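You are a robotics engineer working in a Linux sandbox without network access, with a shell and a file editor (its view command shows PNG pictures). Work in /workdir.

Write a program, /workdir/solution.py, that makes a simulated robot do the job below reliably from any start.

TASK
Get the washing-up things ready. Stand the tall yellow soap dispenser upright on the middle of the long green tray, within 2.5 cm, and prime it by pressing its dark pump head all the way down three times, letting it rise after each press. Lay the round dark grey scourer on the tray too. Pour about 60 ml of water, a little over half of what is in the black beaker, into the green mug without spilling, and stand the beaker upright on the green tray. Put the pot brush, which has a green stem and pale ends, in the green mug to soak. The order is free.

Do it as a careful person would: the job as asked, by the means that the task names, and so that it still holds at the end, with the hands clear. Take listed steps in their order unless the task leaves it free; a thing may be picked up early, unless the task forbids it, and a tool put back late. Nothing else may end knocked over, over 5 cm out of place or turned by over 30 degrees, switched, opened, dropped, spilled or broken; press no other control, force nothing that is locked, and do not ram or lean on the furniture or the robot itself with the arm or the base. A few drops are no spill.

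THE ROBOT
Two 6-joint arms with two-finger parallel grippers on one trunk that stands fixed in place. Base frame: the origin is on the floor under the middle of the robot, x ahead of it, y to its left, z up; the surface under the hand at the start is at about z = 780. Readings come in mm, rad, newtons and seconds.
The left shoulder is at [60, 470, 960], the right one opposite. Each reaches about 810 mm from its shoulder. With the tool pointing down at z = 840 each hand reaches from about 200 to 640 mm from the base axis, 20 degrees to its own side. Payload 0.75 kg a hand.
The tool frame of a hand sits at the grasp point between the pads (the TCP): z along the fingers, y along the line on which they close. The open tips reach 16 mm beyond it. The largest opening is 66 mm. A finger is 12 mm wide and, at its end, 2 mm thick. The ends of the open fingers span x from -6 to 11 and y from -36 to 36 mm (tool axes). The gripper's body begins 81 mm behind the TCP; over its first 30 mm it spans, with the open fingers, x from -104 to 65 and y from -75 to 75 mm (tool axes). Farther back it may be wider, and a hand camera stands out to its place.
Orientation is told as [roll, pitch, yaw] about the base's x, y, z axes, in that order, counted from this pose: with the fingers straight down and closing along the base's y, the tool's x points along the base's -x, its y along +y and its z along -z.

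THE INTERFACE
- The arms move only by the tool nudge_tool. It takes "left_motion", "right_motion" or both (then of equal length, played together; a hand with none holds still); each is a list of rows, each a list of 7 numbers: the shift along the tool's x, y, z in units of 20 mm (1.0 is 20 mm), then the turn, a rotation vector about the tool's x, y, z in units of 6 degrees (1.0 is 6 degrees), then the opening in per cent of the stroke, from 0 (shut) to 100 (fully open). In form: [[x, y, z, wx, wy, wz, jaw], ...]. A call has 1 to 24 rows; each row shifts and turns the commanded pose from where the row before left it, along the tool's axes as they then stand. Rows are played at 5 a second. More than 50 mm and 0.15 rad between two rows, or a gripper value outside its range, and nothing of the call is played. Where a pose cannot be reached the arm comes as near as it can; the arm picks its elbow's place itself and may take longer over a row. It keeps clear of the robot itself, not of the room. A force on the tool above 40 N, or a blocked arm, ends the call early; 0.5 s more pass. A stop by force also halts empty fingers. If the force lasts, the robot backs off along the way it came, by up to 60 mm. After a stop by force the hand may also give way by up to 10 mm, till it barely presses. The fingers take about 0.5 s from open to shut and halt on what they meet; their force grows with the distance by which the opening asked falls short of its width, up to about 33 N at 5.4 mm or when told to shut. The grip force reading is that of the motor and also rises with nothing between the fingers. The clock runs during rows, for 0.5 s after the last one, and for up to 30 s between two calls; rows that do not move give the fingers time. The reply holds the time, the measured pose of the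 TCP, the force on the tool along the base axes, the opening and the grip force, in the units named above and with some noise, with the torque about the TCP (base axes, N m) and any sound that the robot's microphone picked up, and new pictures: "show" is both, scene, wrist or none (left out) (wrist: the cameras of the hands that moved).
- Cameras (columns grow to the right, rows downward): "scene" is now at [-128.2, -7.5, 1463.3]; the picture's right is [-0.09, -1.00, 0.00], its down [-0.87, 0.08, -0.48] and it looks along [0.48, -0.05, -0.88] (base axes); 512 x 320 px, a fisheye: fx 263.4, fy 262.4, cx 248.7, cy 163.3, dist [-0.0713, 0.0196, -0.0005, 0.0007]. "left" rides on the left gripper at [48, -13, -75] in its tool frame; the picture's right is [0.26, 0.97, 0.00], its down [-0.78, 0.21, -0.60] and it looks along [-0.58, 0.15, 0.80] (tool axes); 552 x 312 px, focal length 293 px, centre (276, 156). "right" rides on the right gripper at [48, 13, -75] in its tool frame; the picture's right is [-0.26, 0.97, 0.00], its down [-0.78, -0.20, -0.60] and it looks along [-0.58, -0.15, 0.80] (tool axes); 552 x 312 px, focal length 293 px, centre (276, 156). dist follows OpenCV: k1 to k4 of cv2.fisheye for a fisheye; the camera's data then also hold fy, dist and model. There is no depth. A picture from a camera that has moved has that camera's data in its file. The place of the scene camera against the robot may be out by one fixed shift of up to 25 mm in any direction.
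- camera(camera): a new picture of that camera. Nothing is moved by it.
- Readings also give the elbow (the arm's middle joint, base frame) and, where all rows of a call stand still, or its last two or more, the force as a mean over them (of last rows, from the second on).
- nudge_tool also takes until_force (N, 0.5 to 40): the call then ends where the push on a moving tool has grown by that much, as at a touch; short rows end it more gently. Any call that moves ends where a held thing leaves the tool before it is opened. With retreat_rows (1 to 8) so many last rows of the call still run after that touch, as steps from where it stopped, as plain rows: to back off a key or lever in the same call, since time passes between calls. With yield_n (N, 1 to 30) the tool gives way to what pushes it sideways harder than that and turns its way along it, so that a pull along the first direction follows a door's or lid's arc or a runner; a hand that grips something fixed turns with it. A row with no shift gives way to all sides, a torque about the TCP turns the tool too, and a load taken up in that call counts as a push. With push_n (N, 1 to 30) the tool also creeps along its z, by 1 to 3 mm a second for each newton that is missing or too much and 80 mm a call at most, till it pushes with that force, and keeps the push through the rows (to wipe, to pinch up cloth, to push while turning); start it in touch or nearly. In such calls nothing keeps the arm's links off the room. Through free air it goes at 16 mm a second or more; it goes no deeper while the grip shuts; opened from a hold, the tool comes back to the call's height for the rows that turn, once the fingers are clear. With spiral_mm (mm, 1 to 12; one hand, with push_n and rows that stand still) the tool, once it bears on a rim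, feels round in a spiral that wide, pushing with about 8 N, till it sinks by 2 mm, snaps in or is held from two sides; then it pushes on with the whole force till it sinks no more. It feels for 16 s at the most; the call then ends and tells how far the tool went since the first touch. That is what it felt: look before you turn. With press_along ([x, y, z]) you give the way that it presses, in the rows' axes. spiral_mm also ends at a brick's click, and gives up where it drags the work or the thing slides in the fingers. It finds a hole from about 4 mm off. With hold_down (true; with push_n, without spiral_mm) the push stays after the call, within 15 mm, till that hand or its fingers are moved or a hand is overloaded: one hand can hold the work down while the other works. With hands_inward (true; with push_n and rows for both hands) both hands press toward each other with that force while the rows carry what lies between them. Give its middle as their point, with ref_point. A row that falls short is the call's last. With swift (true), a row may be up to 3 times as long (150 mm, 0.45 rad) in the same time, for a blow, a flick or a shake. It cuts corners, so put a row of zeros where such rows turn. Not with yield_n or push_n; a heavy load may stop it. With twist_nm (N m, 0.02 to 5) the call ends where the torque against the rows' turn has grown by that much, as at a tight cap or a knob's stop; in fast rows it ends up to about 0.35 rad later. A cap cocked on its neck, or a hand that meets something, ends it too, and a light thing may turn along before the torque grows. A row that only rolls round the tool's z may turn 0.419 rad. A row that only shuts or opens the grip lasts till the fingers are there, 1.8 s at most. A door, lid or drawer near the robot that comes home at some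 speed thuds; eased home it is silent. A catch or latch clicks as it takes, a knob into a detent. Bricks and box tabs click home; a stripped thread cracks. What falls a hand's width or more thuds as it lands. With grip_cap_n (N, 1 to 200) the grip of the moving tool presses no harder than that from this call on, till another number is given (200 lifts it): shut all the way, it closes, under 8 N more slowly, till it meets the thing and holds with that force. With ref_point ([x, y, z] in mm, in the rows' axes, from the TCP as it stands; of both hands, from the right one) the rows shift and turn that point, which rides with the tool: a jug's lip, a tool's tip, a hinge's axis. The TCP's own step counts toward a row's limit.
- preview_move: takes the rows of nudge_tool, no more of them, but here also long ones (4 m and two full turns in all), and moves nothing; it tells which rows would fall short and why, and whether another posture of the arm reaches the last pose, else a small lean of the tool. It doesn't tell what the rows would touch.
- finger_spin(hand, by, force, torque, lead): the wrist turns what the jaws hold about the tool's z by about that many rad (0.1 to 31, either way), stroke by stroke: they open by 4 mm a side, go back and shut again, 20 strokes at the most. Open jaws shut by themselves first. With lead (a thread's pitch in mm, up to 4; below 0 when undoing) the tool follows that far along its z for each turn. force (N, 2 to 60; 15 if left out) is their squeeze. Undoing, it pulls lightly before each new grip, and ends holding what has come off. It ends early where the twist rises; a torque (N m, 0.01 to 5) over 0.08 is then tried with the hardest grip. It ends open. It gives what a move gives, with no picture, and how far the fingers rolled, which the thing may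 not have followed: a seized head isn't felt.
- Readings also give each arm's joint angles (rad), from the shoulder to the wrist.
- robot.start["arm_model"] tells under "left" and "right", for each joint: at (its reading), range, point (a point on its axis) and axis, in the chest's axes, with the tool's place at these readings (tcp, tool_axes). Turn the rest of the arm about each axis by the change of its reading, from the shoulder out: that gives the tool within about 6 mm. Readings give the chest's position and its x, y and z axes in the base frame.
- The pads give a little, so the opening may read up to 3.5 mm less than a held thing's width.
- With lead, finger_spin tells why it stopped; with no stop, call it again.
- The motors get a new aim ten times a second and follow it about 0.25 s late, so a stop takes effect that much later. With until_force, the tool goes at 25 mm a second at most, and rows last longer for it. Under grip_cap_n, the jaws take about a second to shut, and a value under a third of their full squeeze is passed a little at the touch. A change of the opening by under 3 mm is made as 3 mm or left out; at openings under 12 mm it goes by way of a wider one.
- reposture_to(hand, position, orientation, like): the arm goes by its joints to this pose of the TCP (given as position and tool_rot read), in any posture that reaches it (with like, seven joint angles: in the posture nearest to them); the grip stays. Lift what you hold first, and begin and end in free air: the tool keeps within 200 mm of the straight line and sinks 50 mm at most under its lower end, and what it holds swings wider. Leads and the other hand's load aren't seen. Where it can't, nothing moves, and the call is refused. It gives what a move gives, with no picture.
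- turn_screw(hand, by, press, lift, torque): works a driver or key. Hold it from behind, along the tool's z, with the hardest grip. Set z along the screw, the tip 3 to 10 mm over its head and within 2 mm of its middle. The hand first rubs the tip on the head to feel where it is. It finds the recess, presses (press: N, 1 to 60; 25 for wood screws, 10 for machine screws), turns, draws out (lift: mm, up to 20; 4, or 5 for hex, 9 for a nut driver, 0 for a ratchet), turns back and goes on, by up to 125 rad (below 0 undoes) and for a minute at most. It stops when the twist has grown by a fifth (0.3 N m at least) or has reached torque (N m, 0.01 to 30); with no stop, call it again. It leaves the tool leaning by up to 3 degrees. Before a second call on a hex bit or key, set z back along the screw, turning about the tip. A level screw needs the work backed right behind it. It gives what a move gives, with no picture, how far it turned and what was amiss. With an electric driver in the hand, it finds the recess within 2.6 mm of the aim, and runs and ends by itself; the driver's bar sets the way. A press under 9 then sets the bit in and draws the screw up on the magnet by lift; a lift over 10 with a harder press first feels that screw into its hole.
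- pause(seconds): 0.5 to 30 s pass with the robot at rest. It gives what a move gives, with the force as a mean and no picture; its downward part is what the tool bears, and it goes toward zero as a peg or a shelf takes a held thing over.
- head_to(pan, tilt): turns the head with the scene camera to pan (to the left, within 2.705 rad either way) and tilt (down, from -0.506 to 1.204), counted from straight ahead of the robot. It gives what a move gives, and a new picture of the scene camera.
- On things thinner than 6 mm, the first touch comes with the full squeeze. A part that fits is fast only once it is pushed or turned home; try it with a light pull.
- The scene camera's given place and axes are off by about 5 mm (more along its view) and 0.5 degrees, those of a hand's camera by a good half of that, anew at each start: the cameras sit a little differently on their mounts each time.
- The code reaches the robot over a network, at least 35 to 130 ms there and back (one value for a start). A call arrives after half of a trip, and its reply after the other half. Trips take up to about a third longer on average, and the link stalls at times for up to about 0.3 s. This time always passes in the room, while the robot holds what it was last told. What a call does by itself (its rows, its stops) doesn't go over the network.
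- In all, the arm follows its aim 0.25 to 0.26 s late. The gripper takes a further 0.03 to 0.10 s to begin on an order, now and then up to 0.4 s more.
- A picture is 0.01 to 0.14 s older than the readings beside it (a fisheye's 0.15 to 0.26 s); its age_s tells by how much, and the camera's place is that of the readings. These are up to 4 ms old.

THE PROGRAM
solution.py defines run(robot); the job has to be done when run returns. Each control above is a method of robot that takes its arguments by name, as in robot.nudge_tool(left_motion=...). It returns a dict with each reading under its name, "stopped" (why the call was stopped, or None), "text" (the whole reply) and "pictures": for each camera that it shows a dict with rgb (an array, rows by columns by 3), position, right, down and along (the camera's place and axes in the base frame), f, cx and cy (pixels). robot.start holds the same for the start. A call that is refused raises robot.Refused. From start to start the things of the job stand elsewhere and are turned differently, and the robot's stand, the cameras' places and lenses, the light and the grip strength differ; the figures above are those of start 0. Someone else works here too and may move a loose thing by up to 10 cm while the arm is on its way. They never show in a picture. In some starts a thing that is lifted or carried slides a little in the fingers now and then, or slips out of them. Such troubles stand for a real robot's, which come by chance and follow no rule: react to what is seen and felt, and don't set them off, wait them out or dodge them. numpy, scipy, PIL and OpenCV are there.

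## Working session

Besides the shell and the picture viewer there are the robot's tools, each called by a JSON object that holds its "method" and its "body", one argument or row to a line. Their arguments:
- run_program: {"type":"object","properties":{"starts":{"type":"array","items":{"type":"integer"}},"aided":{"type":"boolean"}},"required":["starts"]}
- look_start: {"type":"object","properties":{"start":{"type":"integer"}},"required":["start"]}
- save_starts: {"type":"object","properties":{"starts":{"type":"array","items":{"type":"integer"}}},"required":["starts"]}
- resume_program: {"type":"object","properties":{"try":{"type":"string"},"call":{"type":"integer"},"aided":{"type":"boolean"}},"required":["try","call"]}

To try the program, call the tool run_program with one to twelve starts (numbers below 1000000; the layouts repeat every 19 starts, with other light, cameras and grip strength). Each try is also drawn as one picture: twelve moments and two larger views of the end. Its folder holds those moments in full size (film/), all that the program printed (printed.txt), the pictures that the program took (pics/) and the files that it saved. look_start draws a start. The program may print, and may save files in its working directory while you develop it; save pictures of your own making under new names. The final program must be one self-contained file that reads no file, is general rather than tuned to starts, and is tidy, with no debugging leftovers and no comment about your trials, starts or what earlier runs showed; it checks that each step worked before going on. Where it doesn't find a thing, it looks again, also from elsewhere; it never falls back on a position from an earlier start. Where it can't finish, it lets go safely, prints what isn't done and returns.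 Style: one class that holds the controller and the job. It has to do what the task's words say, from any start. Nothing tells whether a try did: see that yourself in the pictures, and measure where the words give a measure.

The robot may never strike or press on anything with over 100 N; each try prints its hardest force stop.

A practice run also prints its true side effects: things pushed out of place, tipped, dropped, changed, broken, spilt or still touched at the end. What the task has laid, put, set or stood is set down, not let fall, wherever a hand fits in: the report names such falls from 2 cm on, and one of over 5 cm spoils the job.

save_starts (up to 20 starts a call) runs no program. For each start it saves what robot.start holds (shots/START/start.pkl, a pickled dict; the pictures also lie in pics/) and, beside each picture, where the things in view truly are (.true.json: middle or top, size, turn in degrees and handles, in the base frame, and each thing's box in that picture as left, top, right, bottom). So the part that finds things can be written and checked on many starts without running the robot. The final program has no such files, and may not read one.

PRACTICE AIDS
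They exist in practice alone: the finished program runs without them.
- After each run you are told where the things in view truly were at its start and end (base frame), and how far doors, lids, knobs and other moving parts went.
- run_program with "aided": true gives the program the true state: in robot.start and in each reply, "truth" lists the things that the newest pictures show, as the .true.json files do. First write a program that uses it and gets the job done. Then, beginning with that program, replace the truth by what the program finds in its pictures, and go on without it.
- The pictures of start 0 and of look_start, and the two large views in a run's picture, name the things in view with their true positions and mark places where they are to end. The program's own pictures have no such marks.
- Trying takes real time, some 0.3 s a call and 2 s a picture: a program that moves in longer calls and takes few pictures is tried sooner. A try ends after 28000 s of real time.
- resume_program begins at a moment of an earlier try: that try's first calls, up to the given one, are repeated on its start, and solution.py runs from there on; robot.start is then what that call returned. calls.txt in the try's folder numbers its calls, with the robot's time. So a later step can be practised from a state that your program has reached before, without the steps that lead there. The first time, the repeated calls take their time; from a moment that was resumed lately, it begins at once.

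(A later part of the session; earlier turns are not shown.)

```bash
cd /workdir; wc -l src/* dev/*; ls runs
```

```text
       58 src/p1_head.py
      100 src/p2_geom.py
      125 src/p3_shapes.py
       39 src/p3b_class.py
      301 src/p4_see.py
      129 src/p5_move.py
        7 dev/a1.py
       20 dev/a2.py
       50 dev/a3.py
       23 dev/a4.py
       56 dev/a5.py
       12 dev/a6.py
       30 dev/a7.py
      110 dev/base.py
   554738 dev/col.pkl
       32 dev/e1.py
       39 dev/e2.py
       38 dev/e3.py
       30 dev/e4.py
       39 dev/e5.py
       51 dev/e6.py
       14 dev/flines.pkl
       46 dev/hdata.py
       14 dev/mont.py
        1 dev/pour.json
  1026435 dev/shots.pkl
        2 dev/state5.pkl
      152 dev/vis0.py
   384656 dev/vs.pkl
   384679 dev/vs2.pkl
       47 dev/vtest.py
  2352073 total
002_start9
003_start0
004_start0
005_start0
006_start0
007_start0
008_start0
009_start0
010_start0
011_start0
012_start0
013_start0
014_start11
014_start13
014_start15
014_start18
014_start2
014_start5
014_start7
014_start8
```

```bash
cd /workdir; cat src/p1_head* src/p2_geom* src/p3_shapes*
```

```text
"""Get the washing-up things ready.

The places of the things and the errors of the cameras and joints are kept in one Kalman filter,
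which is fed by fitting the things' outlines to every picture. Grasps, set-downs and the pour are
chosen from many candidates by reach and clearance, and are played as joint paths that allow for
the joints' sag and friction. Lengths are in mm and angles in rad.
"""
import itertools
from types import SimpleNamespace

import cv2
import numpy as np
from scipy import ndimage
from scipy.spatial.transform import Rotation

X, Y, Z = range(3)
DEG = np.pi / 180

# The robot.
HANDS = ("left", "right")
SIDE = {"left": 1, "right": -1}
SHOULDER = {"left": np.array([60.0, 470, 960]), "right": np.array([60.0, -470, 960])}
UPPER_ARM, FOREARM, HAND, ELBOW_SET = 305.9, 300.0, 199.7, 0.1967
JOINT_LOW = np.array([-3.054, -1.815, 0.035, -3.054, -1.833, -3.054])
JOINT_HIGH = np.array([3.054, 1.222, 3.107, 3.054, 2.199, 3.054])
FRICTION = np.array([0.2, 0.4, 0.5, 0.2, 0.28, 0.25]) * DEG
FRICTION_BY_REACH = np.array([0, 0.74, 0, 0, 0, 0]) * DEG / 500
SAG_BY_REACH = np.array([0, 1.42, 0.37, 0, 0, 0]) * DEG / 500
TRIM_RANGE = np.array([[[-3], [-0.3]], [[3], [1.5]]]) * DEG  # of the sag and the friction learnt on the way
OPENING = 66.0
HEAD_TILT = 0.82
TIP = np.array([6.0, 0, 16])  # the lower edge of the shut fingertips, in the tool frame
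# Balls (x, y, z, radius) in the tool frame that cover the open fingers and the rest of the hand.
FINGER_BALLS = np.array([(x, side * y, z, r) for side in (-1, 1) for x, y, z, r in
                         [(2, 36, 10, 6), (2, 39, -8, 9), (0, 44, -30, 14), (0, 48, -58, 21)]])
HAND_BALLS = np.array([(0, y, -95, 20) for y in (-58, -30, 0, 30, 58)]
                      + [(-82, 0, -104, 27), (-48, 0, -108, 29), (46, -12, -92, 20), (46, 12, -92, 20),
                         (0, 0, -128, 42), (0, 0, -165, 40), (0, 0, -200, 38)])
# What the open fingers hide from the left hand's camera, in units of its focal length.
FINGER_OUTLINES = [np.array([(-1.2, -0.27), (-0.29, -0.345), (-0.29, -0.16), (-0.89, 0.8), (-1.2, 0.8)]),
                   np.array([(0.31, -0.19), (1.2, 0.26), (1.2, 0.8), (0.37, 0.8), (0.235, -0.05)])]

# The table and the things on it.
TABLE = 780.0
WORK_AREA = (200, 720, -570, 480)  # least and most x, least and most y
FLOOR = 4.0  # the thickness of the tray's, the mug's and the beaker's floor
# The colours of things against the table's wood, as mixtures of normal distributions:
# weight, then the middle and the spread of (redness, greenness, lightness).
COLOURS = {
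    "wood": [(0.8, (0, 0, 0), (0.05, 0.05, 0.2)), (0.2, (0, 0, -0.3), (0.1, 0.08, 0.35))],
    "other": [(1.0, (-0.1, 0, -0.3), (0.4, 0.4, 0.8))],
    "yellow": [(1.0, (-0.1, 0.42, -0.2), (0.06, 0.12, 0.25))],
    "green": [(0.7, (-0.45, 0.5, -0.1), (0.08, 0.12, 0.3)), (0.3, (-0.25, 0.3, -0.4), (0.08, 0.1, 0.3))],
    "black": [(1.0, (-0.2, 0, -1.3), (0.15, 0.12, 0.35))],
    "grey": [(1.0, (-0.26, -0.02, -0.55), (0.06, 0.06, 0.22))],
    "pale": [(1.0, (-0.29, -0.02, 0.3), (0.06, 0.05, 0.25))],
    "stem": [(1.0, (-0.8, 0.7, -0.5), (0.3, 0.3, 0.3))],
}


def turn(axis, angle):
    """Homogeneous rotations about a coordinate axis."""
    angle = np.asarray(angle, float)
    out = np.zeros(angle.shape + (4, 4)) + np.eye(4)
    i, j = (axis + 1) % 3, (axis + 2) % 3
    out[..., i, i] = out[..., j, j] = np.cos(angle)
    out[..., j, i] = np.sin(angle)
    out[..., i, j] = -np.sin(angle)
    return out


def shift(x, y=None, z=None):
    """Homogeneous translations, from vectors or from their three components."""
    offset = np.asarray(x, float) if y is None else np.stack(np.broadcast_arrays(x, y, z), -1)
    out = np.zeros(offset.shape[:-1] + (4, 4)) + np.eye(4)
    out[..., :3, 3] = offset
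    return out


def from_vector(vector):
    """Poses from (shift, rotation vector)."""
    out = shift(vector[..., :3])
    out[..., :3, :3] = Rotation.from_rotvec(vector[..., 3:]).as_matrix()
    return out


def to_vector(pose):
    return np.concatenate([pose[..., :3, 3], Rotation.from_matrix(pose[..., :3, :3]).as_rotvec()], -1)


def place_of(pose):
    return pose[..., :3, 3]


def transform(pose, points):
    return points @ np.swapaxes(pose[..., :3, :3], -1, -2) + pose[..., None, :3, 3]


def unit(vector):
    return vector / (np.linalg.norm(vector, axis=-1, keepdims=True) + 1e-9)


def excess(value, limit, scale):
    """Squared overshoot of a limit, in units of scale."""
    return (np.maximum(value - limit, 0) / scale) ** 2


def aimed(point, azimuth, dip):
    """Tool poses at point that close level and point along azimuth, dip below the horizon."""
    return shift(point) @ turn(Z, azimuth) @ turn(Y, np.pi / 2 + np.asarray(dip))


def bearing(hand, point):
    offset = point - SHOULDER[hand]
    return np.arctan2(offset[..., Y], offset[..., X])


def links(hand, joints):
    """Poses of the elbow, the wrist and the tool."""
    q, sign = np.moveaxis(joints, -1, 0), -SIDE[hand]
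    elbow = shift(SHOULDER[hand]) @ turn(Z, sign * q[0]) @ turn(Y, q[1] + ELBOW_SET) @ shift(0, 0, UPPER_ARM)
    wrist = elbow @ turn(Y, q[2] - ELBOW_SET) @ shift(0, 0, FOREARM)
    return elbow, wrist, wrist @ turn(Z, sign * q[3]) @ turn(Y, q[4]) @ turn(Z, sign * q[5]) @ shift(0, 0, HAND)


def forward(hand, joints):
    return links(hand, joints)[2]


def inverse(hand, tool, bend):
    """Joint angles for tool poses, with the wrist bent one way or the other (+1, -1); NaN if too far."""
    wrist = place_of(tool) - HAND * tool[..., :3, Z] - SHOULDER[hand]
    span = np.linalg.norm(wrist, axis=-1)
    waist = np.arctan2(wrist[..., Y], wrist[..., X])
    with np.errstate(invalid="ignore"):
        lean = np.arccos(wrist[..., Z] / span)
        upper = lean - np.arccos((UPPER_ARM ** 2 + span ** 2 - FOREARM ** 2) / (2 * UPPER_ARM * span))
        fore = lean + np.arccos((FOREARM ** 2 + span ** 2 - UPPER_ARM ** 2) / (2 * FOREARM * span))
    rest = turn(Y, -fore) @ turn(Z, -waist) @ tool
    sign = -SIDE[hand]
    return np.stack(np.broadcast_arrays(
        sign * waist, upper - ELBOW_SET, fore - upper + ELBOW_SET,
        sign * np.arctan2(bend * rest[..., 1, 2], bend * rest[..., 0, 2]),
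        bend * np.arccos(np.clip(rest[..., 2, 2], -1, 1)),
        sign * np.arctan2(bend * rest[..., 2, 1], -bend * rest[..., 2, 0])), -1)


def between(start, end, spacing=12.0):
    """Poses along the straight way from start (left out) to end."""
    step = to_vector(np.linalg.inv(start) @ end)
    count = int(max(np.linalg.norm(step[:3]) / spacing, np.linalg.norm(step[3:]) / 0.06)) + 1
    return start @ from_vector(np.outer(np.arange(1, count + 1) / count, step))


def refine(path, spacing):
    """A joint path with points put in, so that no joint steps farther than spacing."""
    pieces = [np.linspace(a, b, int(np.abs(b - a).max() / spacing) + 2)[1:] for a, b in zip(path, path[1:])]
    return np.vstack([path[:1], *pieces])


def lathe(*rings):
    """Points on a round body, from rings (radius, height)."""
    angles = np.linspace(0, 2 * np.pi, 48, endpoint=False)
    return np.array([(r * np.cos(a), r * np.sin(a), z) for r, z in rings for a in angles])


def slab(*layers, middle=0.0):
    """Points on a block, from layers (half length, half width, corner radius, height)."""
    return np.array([(middle + sx * (x - r + r * np.cos(a)), sy * (y - r + r * np.sin(a)), z)
                     for x, y, r, z in layers for sx in (-1, 1) for sy in (-1, 1)
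                     for a in np.linspace(0, np.pi / 2, 5)])


def bar(half_length, half_width, bottom, top, middle=0.0):
    """Points on a level bar with rounded edges."""
    return slab(*[(half_length - inset, half_width - inset, 3.5 - inset, z) for inset, z in
                  [(3, bottom), (0, bottom + 3), (0, top - 3), (3, top)]], middle=middle)


def part(points, colour, use="place"):
    """A convex part; its outline tells the thing's "place", its "turn", or both."""
    return SimpleNamespace(points=points, colour=colour, use=use)


# Each thing's parts, in a frame at the middle of its foot.
PARTS = {
    "tray": [part(slab((118, 43, 16.7, 0), (120, 47.5, 20.7, 16)), "green", "place, turn")],
    "dispenser": [part(lathe((27.1, 0), (27.1, 148.6), (11.8, 192.4)), "yellow"),
                  part(lathe((11.8, 192.4), (11.8, 203)), "yellow"),
                  part(lathe((12.5, 203), (12.5, 215)), None),
                  part(bar(30.5, 9.5, 239.5, 251, middle=17.5), "black", "turn")],
    "mug": [part(lathe((31.7, 0), (39.8, 95)), "green"),
            part(slab((17, 4.5, 2, 70), (17, 4.5, 2, 79), middle=51), "green", "turn"),
            part(slab((4, 4.5, 2, 28), (4, 4.5, 2, 72), middle=64), "green", "turn")],
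    "beaker": [part(lathe((25.2, 0), (31.8, 85)), "black")],
    "brush": [part(slab((21, 16, 4, 0), (16, 14, 4, 18.4)), "pale", "place, turn"),
              part(lathe((5.9, 18.4), (5.9, 103)), "stem"),
              part(bar(17.4, 7.2, 103, 118), "pale", "place, turn")],
    "scourer": [part(lathe((20.3, 0), (26.6, 8), (26.6, 18), (15.5, 26)), "grey")],
}
HEIGHT = {name: max(piece.points[:, Z].max() for piece in parts) for name, parts in PARTS.items()}
# Upright cylinders (x, radius, bottom, top) that cover each thing.
COLUMNS = {
    "tray": [],
    "dispenser": [(0, 28, 0, 165), (0, 20, 165, 190), (0, 13, 190, 239)],
    "pump": [(0, 13, 239, 251), (20, 12, 239, 251), (38, 12, 239, 251)],
    "mug": [(0, 40, 0, 95), (55, 15, 20, 82)],
    "beaker": [(0, 32, 0, 85)],
    "brush": [(0, 25, 0, 19), (0, 7, 19, 103), (0, 18, 103, 118)],
    "scourer": [(0, 27, 0, 26)],
}
# The inside of the vessels: the radius at the table's height and at the rim.
INSIDE = {"beaker": (23.2, 29.8), "mug": (29.2, 37.3)}

# What the filter estimates, and how far each may be out at first.
DOUBT = {
    "scene": [15, 15, 15] + [0.6 * DEG] * 3,
    **{hand: [2, 2, 2.5] + [0.4 * DEG] * 3 for hand in HANDS},
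    **{hand + " joints": np.array([1.5, 1.3, 1.6, 2.5, 2.5, 2.5]) * DEG for hand in HANDS},
    "picture": [0.7, 0.7, 0.7] + [0.15 * DEG] * 3,
    "table": [3],
    **{name: [40, 40, 0.3] for name in PARTS},
}
ENDS = np.cumsum([len(spread) for spread in DOUBT.values()])
SLOT = {key: slice(end - len(DOUBT[key]), end) for key, end in zip(DOUBT, ENDS)}


def project(view, camera, points):
    """The pixels and depths of points, seen from a camera pose."""
    local = (points - camera[..., None, :3, 3]) @ camera[..., :3, :3]
    depth = local[..., Z]
    flat = local[..., :2] / np.maximum(depth, 1)[..., None]
    if view.fisheye is not None:
        radius = np.hypot(flat[..., :1], flat[..., 1:]) + 1e-9
        angle = np.arctan(radius)
        flat = flat * (angle * np.polyval([*view.fisheye[::-1], 1], angle * angle) / radius)
    return flat * view.focal + view.centre, depth


def pick(image, pixels):
    """The image's values at the nearest pixels; beyond the border, the border's."""
    columns = np.clip(pixels[..., 0] + 0.5, 0, image.shape[1] - 1).astype(int)
    rows = np.clip(pixels[..., 1] + 0.5, 0, image.shape[0] - 1).astype(int)
    return image[rows, columns]


def profile(image, pixels, normals, offsets):
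    """The image's values along the normals through pixels, smoothed sideways."""
    total = 0
    for side in (-1, 0, 1):
        grid = (pixels + side * normals[:, ::-1] * [1, -1])[:, None] + normals[:, None] * offsets[:, None]
        total = total + cv2.remap(image, grid.astype(np.float32), None, cv2.INTER_LINEAR,
                                  borderMode=cv2.BORDER_REPLICATE)
    return total / 3


def hull_of(camera, points):
    """The corners of a convex body's outline, in order; None if it is not all ahead of the camera."""
    local = (points - place_of(camera)) @ camera[:3, :3]
    if local[:, Z].min() < 10:
        return None
    return points[cv2.convexHull(np.float32(1000 * local[:, :2] / local[:, 2:]), returnPoints=False)[:, 0]]


def rim_points(camera, corners, spacing):
    """Points spaced along an outline as it is seen (in rad), with its outward normals."""
    rays = corners - place_of(camera)
    ranges = np.linalg.norm(rays, axis=1)
    onward = np.roll(rays, -1, 0)
    lengths = np.linalg.norm(unit(onward) - unit(rays), axis=1) + 1e-9
    starts = np.cumsum(lengths) - lengths
    count = int(lengths.sum() / spacing) + 3
    marks = (np.arange(count) + 0.5) * lengths.sum() / count
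    side = np.searchsorted(starts, marks) - 1
    share = (marks - starts[side]) / lengths[side]
    share = share * ranges[side] / (share * ranges[side] + (1 - share) * np.roll(ranges, -1)[side])
    return corners[side] + share[:, None] * (onward - rays)[side], unit(np.cross(onward, rays))[side]


def within(camera, corners, points):
    """Whether points are seen inside an outline."""
    rays = corners - place_of(camera)
    return np.all(unit(points - place_of(camera)) @ unit(np.cross(np.roll(rays, -1, 0), rays)).T < 0.004, 1)
```

```bash
cd /workdir; cat src/p3b* src/p4_see*
```

```text
TURNS = np.arange(36) * 10 * DEG
RELIEF_STEP = 12.0
RELIEF_LEVELS = np.arange(15) * RELIEF_STEP
RELIEF_GRID = np.arange(204, 900, RELIEF_STEP), np.arange(-660, 661, RELIEF_STEP)


class Setback(Exception):
    """A step did not work; the job looks again and goes on from what it then finds."""


class WashingUp:
    """The controller and the job."""

    def __init__(self, robot):
        self.robot, self.readings = robot, robot.start
        self.state = np.zeros(ENDS[-1])
        self.doubt = np.diag(np.concatenate(list(DOUBT.values())) ** 2)
        self.things = {name: SimpleNamespace(found=False, hand=None, grip=None, lift=0.0, missed=0, votes=None)
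                       for name in PARTS}
        self.arms = {hand: SimpleNamespace(command=None, sliding=np.zeros(6), trim=np.zeros((2, 6)), jaw=100.0,
                                           seen_from=np.zeros(6)) for hand in HANDS}
        self.wood = {}
        self.cells = np.array([(x, y, TABLE) for x in RELIEF_GRID[X] for y in RELIEF_GRID[Y]])
        self.clear = np.zeros((len(RELIEF_LEVELS), len(self.cells)), bool)
        self.blocked = self.clear.copy()
        self.relief = np.where((self.cells[:, X] < 600) & (np.abs(self.cells[:, Y]) < 450), 0.0, 1.0)
        self.room = None

    def balls(self, hand, joints):
        """Centres and radii of balls that cover the fingers, the hand and the arm."""
        elbow, wrist, tool = links(hand, joints + self.joint_errors(hand))
        shares = np.linspace(0, 1, 7)[1:, None]
        elbow, wrist = place_of(elbow)[..., None, :], place_of(wrist)[..., None, :]
        on_hand = np.vstack([FINGER_BALLS, HAND_BALLS])
        centres = [transform(tool, on_hand[:, :3]), wrist + shares * (elbow - wrist),
                   elbow + shares[:3] * (SHOULDER[hand] - elbow)]
        return np.concatenate(centres, -2), np.r_[on_hand[:, 3], [36] * 9]

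    # Seeing

    def stance(self, name, state=None):
        """The pose of a thing's foot."""
        state, thing = self.state if state is None else state, self.things[name]
        if thing.hand:
            return self.tool(thing.hand) @ thing.grip
        x, y, yaw = state[SLOT[name]]
        return shift(x, y, TABLE + state[SLOT["table"]][0] + thing.lift) @ turn(Z, yaw)

    def forget(self, key, spread):
        """Untie a part of the state from the rest, with a new doubt."""
        slot = SLOT[key]
        self.doubt[slot, :] = self.doubt[:, slot] = 0
        self.doubt[slot, slot] = np.diag(np.square(spread))

    def camera_pose(self, view, state):
        pose = view.given @ from_vector(state[..., SLOT[view.camera]] + state[..., SLOT["picture"]])
        if view.camera == "scene":
            return pose
        return self.misreading(view.camera, view.joints, state[..., SLOT[view.camera + " joints"]]) @ pose

    def camera_slopes(self, view, state):
        """How the camera shifts and turns, in its own axes, with each part of the state."""
        moved = self.camera_pose(view, state + 1e-4 * np.eye(len(state)))
        return to_vector(np.linalg.inv(self.camera_pose(view, state)) @ moved).T / 1e-4

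    def take(self, camera):
        """A new picture, with the likelihood of each colour at each pixel."""
        picture = self.robot.camera(camera=camera)["pictures"][camera]
        given = shift(picture["position"])
        left, _, right = np.linalg.svd(np.column_stack([picture["right"], picture["down"], picture["along"]]))
        given[:3, :3] = left @ right
        view = SimpleNamespace(camera=camera, given=given, rgb=picture["rgb"].astype(np.float32),
                               focal=np.array([picture["f"], picture.get("fy", picture["f"])]),
                               centre=np.array([picture["cx"], picture["cy"]]) - 0.5, fisheye=picture.get("dist"),
                               joints=None if camera == "scene" else self.joints(camera))
        red, green, blue = np.moveaxis(np.log(cv2.GaussianBlur(view.rgb, (0, 0), 0.6) + 8), -1, 0)
        view.shades = np.dstack([red - green, 2.25 * green - blue - 1.25 * red, (red + green + blue) / 3])
        self.cover(view, self.state)
        bare, depth = project(view, self.camera_pose(view, self.state), self.cells[self.relief < 1])
        bare = bare[(depth > 0) & (pick(view.owner, bare) < 0) & (pick(view.depth, bare) > 0)]
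        if len(bare) > 40 or camera not in self.wood:
            self.wood[camera] = np.median(pick(view.shades, bare), 0) if len(bare) else self.wood["scene"]
        odds = {colour: sum(weight / np.prod(spread) * np.exp(-0.5 * np.sum(
            ((view.shades - self.wood[camera] - middle) / spread) ** 2, -1)) for weight, middle, spread in mixture)
            for colour, mixture in COLOURS.items()}
        view.colours = {colour: np.float32(odds[colour] / (odds[colour] + odds["other"] + 1e-30
                                                           + (colour != "wood") * odds["wood"])) for colour in odds}
        return view

    def cover(self, view, state):
        """Paint which thing or arm is expected in front at each pixel, and how far away."""
        camera, patches = self.camera_pose(view, state), []
        for number, (name, thing) in enumerate(self.things.items()):
            for piece in PARTS[name] if thing.found else []:
                points = transform(self.stance(name, state), piece.points)
                pixels, depth = project(view, camera, points)
                if depth.min() > 10:
                    patches.append((1e4 if name == "tray" else depth.mean(), number, cv2.convexHull(np.float32(pixels))))
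        circle = np.column_stack([np.cos(np.arange(12) * np.pi / 6), np.sin(np.arange(12) * np.pi / 6)])
        for hand in set(HANDS) - {view.camera}:
            centres, radii = self.balls(hand, self.joints(hand))
            for pixel, depth, radius in zip(*project(view, camera, centres), radii):
                if depth > 2 * radius:
                    patches.append((depth, len(PARTS), pixel + circle * (radius + 14) * view.focal / depth))
        for outline in FINGER_OUTLINES if view.camera in HANDS else []:
            patches.append((0, len(PARTS), outline * [SIDE[view.camera], 1] * view.focal + view.centre))
        view.depth = np.full(view.rgb.shape[:2], 2e4, np.float32)
        view.owner = np.full(view.rgb.shape[:2], -1, np.float32)
        for depth, number, outline in sorted(patches, key=lambda patch: -patch[0]):
            outline = np.int32(np.clip(outline.reshape(-1, 2), -5000, 5000).round())
            for image, value in ((view.depth, depth), (view.owner, number)):
                cv2.fillConvexPoly(image, outline, float(value))
                cv2.polylines(image, [outline], True, float(value), 3 if depth else 12)
        view.depth[:2] = view.depth[-2:] = view.depth[:, :2] = view.depth[:, -2:] = 0

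    def in_sight(self, view, name, pixels, depth):
        front = pick(view.depth, pixels)
        own = pick(view.owner, pixels) == list(PARTS).index(name)
        return (depth > 20) & (front > 0) & (own | (front > depth))

    def outline(self, view, camera, name, stance, use, count):
        """About count points on a thing's outline: a list of (colour, points, normals, middle)."""
        hulls = [(piece, hull_of(camera, transform(stance, piece.points))) for piece in PARTS[name]]
        hulls = [(piece, corners) for piece, corners in hulls if corners is not None]
        chosen = [(piece, corners) for piece, corners in hulls if use in piece.use]
        length = sum(np.linalg.norm(np.diff(unit(corners - place_of(camera)), axis=0), axis=1).sum()
                     for _, corners in chosen)
        found = []
        for piece, corners in chosen:
            points, normals = rim_points(camera, corners, max(length / count, 1.5 / view.focal[0]))
            free = np.ones(len(points), bool)
            for other, other_corners in hulls:
                if other is not piece and (use == "place" or other.use != use):
                    free &= ~within(camera, other_corners, points)
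            if free.any():
                found.append((piece.colour, points[free], normals[free], transform(stance, piece.points).mean(0)))
        return found

    def match(self, view, cameras, name, stance, offsets=np.zeros(3), use="place"):
        """How well a thing fits the picture, for several cameras or offsets: (contrast, share in sight)."""
        camera = cameras.reshape(-1, 4, 4)[0]
        total = seen = np.zeros(np.broadcast_shapes(cameras.shape[:-2], offsets.shape[:-1]))
        count = 0
        for colour, points, normals, middle in self.outline(view, camera, name, stance, use, 44):
            if colour is None:
                continue
            gap = np.maximum(2.5, 1.3 * np.linalg.norm(points - place_of(camera), axis=1) / view.focal[0])[:, None]
            room = np.sum((points - middle) * normals, 1, keepdims=True)
            inward = np.minimum(np.where(np.arange(len(points))[:, None] % 2, gap, 3 * gap), 0.8 * room)
            outward = np.where(np.arange(len(points))[:, None] % 2, 1.2 * gap, 3 * gap)
            inner, depth = project(view, cameras, points - inward * normals + offsets[..., None, :])
            outer, _ = project(view, cameras, points + outward * normals + offsets[..., None, :])
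            visible = self.in_sight(view, name, inner, depth) & self.in_sight(view, name, outer, depth)
            contrast = pick(view.colours[colour], inner) - pick(view.colours[colour], outer)
            total, seen, count = total + np.sum(contrast * visible, -1), seen + visible.sum(-1), count + len(points)
        return total / np.maximum(seen, max(0.35 * count, 1)), seen / max(count, 1)

    def search(self, view, camera, name, stance, reach, step, turns=(0,)):
        """The best fit of a thing near a stance: (contrast, share in sight, stance)."""
        ticks = np.arange(-(reach // step), reach // step + 1) * step
        offsets = np.array([(x, y, 0) for x in ticks for y in ticks], float)
        best = (-1, 0, stance)
        for angle in turns:
            turned = stance @ turn(Z, angle)
            contrast, share = self.match(view, camera, name, turned, offsets)
            index = np.argmax(contrast - 0.03 * np.linalg.norm(offsets, axis=1) / reach)
            if contrast[index] > best[0]:
                best = (contrast[index], share[index], shift(offsets[index]) @ turned)
        return best

    def hunt(self, view, camera, name, middles, reach):
        """The best fit of a thing anywhere near some points."""
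        long = name == "tray"
        turns = np.arange(0, np.pi, 15 * DEG) if long else (0,)
        starts = [shift(x, y, place_of(self.stance(name))[Z]) @ turn(Z, self.state[SLOT[name]][2]) for x, y in middles]
        fits = [self.search(view, camera, name, start, reach, 14 if long else 7, turns) for start in starts]
        fits = [self.search(view, camera, name, fit[2], 12, 3, np.arange(-9, 10, 3) * DEG if long else (0,))
                for fit in sorted(fits, key=lambda fit: -fit[0])[:3]]
        return max(fits, key=lambda fit: fit[0])

    def align(self, view):
        """A state near the estimate in which the known things roughly fit the picture."""
        slopes = self.camera_slopes(view, self.state)
        spread = slopes @ self.doubt @ slopes.T
        if np.sqrt(np.trace(spread[3:, 3:])) < 1.2 * DEG:
            return self.state.copy()
        root, camera = np.linalg.cholesky(spread), self.camera_pose(view, self.state)
        random = np.random.default_rng(0)
        best = np.zeros((1, 6))
        for count, scatter in ((5000, 1.15), (1500, 0.4), (1000, 0.2), (700, 0.1), (500, 0.05)):
            tries = np.vstack([best, best[random.integers(len(best), size=count)]
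                               + scatter * random.normal(size=(count, 6))])
            cameras = camera @ from_vector(tries @ root.T)
            score = -0.012 * np.sum(tries ** 2, 1)
            for name in self.standing():
                contrast, share = self.match(view, cameras, name, self.stance(name))
                score += contrast * np.sqrt(share)
            best = tries[np.argsort(-score)[:count // 100]]
        return self.state + self.doubt @ slopes.T @ np.linalg.solve(spread, root @ best[0])

    def standing(self):
        return [name for name, thing in self.things.items() if thing.found and not thing.hand]

    def recognise(self, view, guess, name):
        """Look for a thing where it is expected and round about, and put its place in the guess."""
        thing, camera = self.things[name], self.camera_pose(view, guess)
        if thing.found:
            expected = self.stance(name)
            contrast, share, stance = self.search(view, camera, name, expected, 6, 1.5)
            if self.match(view, camera, name, expected)[1] < 0.25:
                return False
            elsewhere = self.hunt(view, camera, name, [place_of(expected)[:2]], 120) if contrast < 0.75 else (0, 0, None)
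            moved = elsewhere[0] > max(contrast + 0.15, 0.45) and elsewhere[1] > 0.3
            if not moved and contrast < 0.25:
                thing.missed += share > 0.5
                return False
        else:
            middles = itertools.product(*[np.arange(low + 85, high, 175) for low, high in np.reshape(WORK_AREA, (2, 2))])
            elsewhere, moved = self.hunt(view, camera, name, list(middles), 91), True
            if elsewhere[0] < 0.4 or elsewhere[1] < 0.5:
                return False
        if moved:
            stance = elsewhere[2]
            thing.found, thing.votes = True, np.zeros(len(TURNS))
            self.state[SLOT[name]] = *place_of(stance)[:2], np.arctan2(stance[Y, X], stance[X, X])
            self.forget(name, DOUBT[name])
        guess[SLOT[name]] = *place_of(stance)[:2], self.state[SLOT[name]][2]
        thing.missed = 0
        return True

    def vote_on_turn(self, view, guess, name):
        """Weigh how a thing is turned, by its handle, nozzle or long side."""
        thing, camera, slot = self.things[name], self.camera_pose(view, guess), SLOT[name].stop - 1
        foot = shift(place_of(self.stance(name, guess)))
        weight = min(1, 300 / np.linalg.norm(place_of(foot) - place_of(camera)))
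        fits = np.array([self.match(view, camera, name, foot @ turn(Z, angle), use="turn") for angle in TURNS])
        thing.votes += weight * (fits[:, 0] - 0.15) * np.sqrt(fits[:, 1])
        best = TURNS[thing.votes.argmax()]
        if name in ("mug", "dispenser") or abs(np.sin(best - guess[slot])) > 0.3:
            self.state[slot] = guess[slot] = best
            self.doubt[slot, :] = self.doubt[:, slot] = 0
            self.doubt[slot, slot] = DOUBT[name][2] ** 2

    def find_edges(self, view, colour, pixels, normals, reach):
        """How far along the normals the picture's edges lie, and how clear they are (0 to 1)."""
        offsets = np.arange(-reach - 1.5, reach + 1.6, 0.5)
        shades = profile(view.shades, pixels, normals, offsets) * [1.5, 0.9, 0.6]
        strength = np.linalg.norm(shades[:, 6:] - shades[:, :-6], axis=2)
        if colour:
            likeness = profile(view.colours[colour], pixels, normals, offsets)
            strength *= 0.5 + np.clip(likeness[:, :-6] - likeness[:, 6:], -0.3, 1)
        offsets = offsets[3:-3]
        best = np.argmax(strength * np.exp(-0.5 * (offsets / reach) ** 2), 1)
        across = profile(view.rgb, pixels + normals * offsets[best, None], normals, np.arange(-2.5, 2.6, 0.5))
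        inner, outer = across[:, :2].mean(1, keepdims=True), across[:, -2:].mean(1, keepdims=True)
        blend = np.clip(np.sum((across - outer) * (inner - outer), 2) / (np.sum((inner - outer) ** 2, 2) + 1), 0, 1)
        return offsets[best] + blend.sum(1) / 2 - 2.75, np.clip(strength[np.arange(len(best)), best] / 0.25, 0, 1)

    def edge_equations(self, view, guess, name, slopes, reach):
        """What a thing's edges say about the state: (slopes, misses, weights), in pixels."""
        camera, stance = self.camera_pose(view, guess), self.stance(name, guess)
        equations = []
        for colour, points, normals, _ in self.outline(view, camera, name, stance, "place", 160):
            pixels, depth = project(view, camera, points)
            nudged = [project(view, camera, points + 0.1 * way)[0] - pixels
                      for way in (*np.eye(3), np.cross(normals, unit(points - place_of(camera))), normals)]
            across = unit(nudged[3][:, ::-1] * [1, -1])
            across *= np.sign(np.sum(across * nudged[4], 1, keepdims=True))
            visible = np.all([self.in_sight(view, name, pixels + side * across, depth) for side in (-3, 3)], 0)
            if not visible.any():
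                continue
            pull = np.column_stack([np.sum(step * across, 1) / 0.1 for step in nudged[:3]])
            rows = -np.hstack([pull @ camera[:3, :3], np.cross(points - place_of(camera), pull) @ camera[:3, :3]]) @ slopes
            rows[:, SLOT["table"]] = pull[:, 2:]
            rows[:, SLOT[name]][:, :2] = pull[:, :2]
            if name in ("tray", "brush"):
                rows[:, SLOT[name]][:, 2] = np.cross(points - place_of(stance), pull)[:, Z]
            misses, clarity = self.find_edges(view, colour, pixels, across, reach)
            weights = clarity ** 2 / (0.45 ** 2 + (0.35 * view.focal[0] / depth) ** 2)
            equations.append((rows[visible], misses[visible], weights[visible]))
        if not equations:
            return np.zeros((0, len(guess))), np.zeros(0), np.zeros(0)
        rows, misses, weights = (np.concatenate(column) for column in zip(*equations))
        return rows, misses, weights * min(0.35, 16 / len(rows))

    def fit_outlines(self, view, guess, names):
        """Update the filter from the edges of these things."""
        prior = np.linalg.inv(self.doubt)
        for reach in (4, 3, 2, 2) if view.camera == "scene" else (8, 6, 4, 3, 2):
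            slopes = self.camera_slopes(view, guess)
            rows, misses, weights = (np.concatenate(column) for column in zip(
                *[self.edge_equations(view, guess, name, slopes, reach) for name in names]))
            step = np.zeros(len(guess))
            for _ in range(4):
                trusted = rows.T * weights / (1 + ((misses - rows @ step) / (0.4 * reach)) ** 2)
                knowledge = prior + trusted @ rows
                step = np.linalg.solve(knowledge, trusted @ misses + prior @ (self.state - guess))
            guess = guess + step
        self.state, self.doubt = guess, np.linalg.inv(knowledge)

    def carve(self, view):
        """Lower the relief of the clutter wherever the picture shows wood or a known thing beyond it."""
        pixels, depth = project(view, self.camera_pose(view, self.state), self.cells + RELIEF_LEVELS[:, None, None] * [0, 0, 1])
        owner, front = pick(view.owner, pixels), pick(view.depth, pixels)
        wood = pick(cv2.blur(view.colours["wood"], (3, 3)), pixels) > 0.5
        open_view = (depth > 30) & (front > depth)
        self.clear |= open_view & np.where(owner < 0, wood, owner < len(PARTS))
        self.blocked |= open_view & (owner < 0) & ~wood
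        solid = np.cumprod(self.blocked & ~self.clear, 0)
        self.relief = solid.sum(0) * RELIEF_LEVELS[1]
        self.room = None

    def look(self, camera):
        """Take a picture and learn from it; the view's "seen" names the things that it showed."""
        self.state[SLOT["picture"]] = 0
        self.forget("picture", np.multiply(DOUBT["picture"], 0.3 if camera == "scene" else 1))
        drift = np.zeros(len(self.state))
        if camera in HANDS:
            arm = self.arms[camera]
            drift[SLOT[camera + " joints"]] = 0.15 * DEG * min(1, np.linalg.norm(self.joints(camera) - arm.seen_from))
            arm.seen_from = self.joints(camera)
        for name in PARTS:
            drift[SLOT[name]] = 0.3, 0.3, 0.1 * DEG
        self.doubt += np.diag(drift ** 2)
        view = self.take(camera)
        guess, view.seen = self.align(view), []
        for name in sorted(PARTS, key=lambda name: not self.things[name].found):
            self.cover(view, guess)
            if not self.things[name].hand and self.recognise(view, guess, name):
                view.seen.append(name)
                if any("turn" in piece.use for piece in PARTS[name]):
                    self.vote_on_turn(view, guess, name)
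        if view.seen:
            self.cover(view, guess)
            self.fit_outlines(view, guess, view.seen)
            self.cover(view, self.state)
            self.carve(view)
        return view
```

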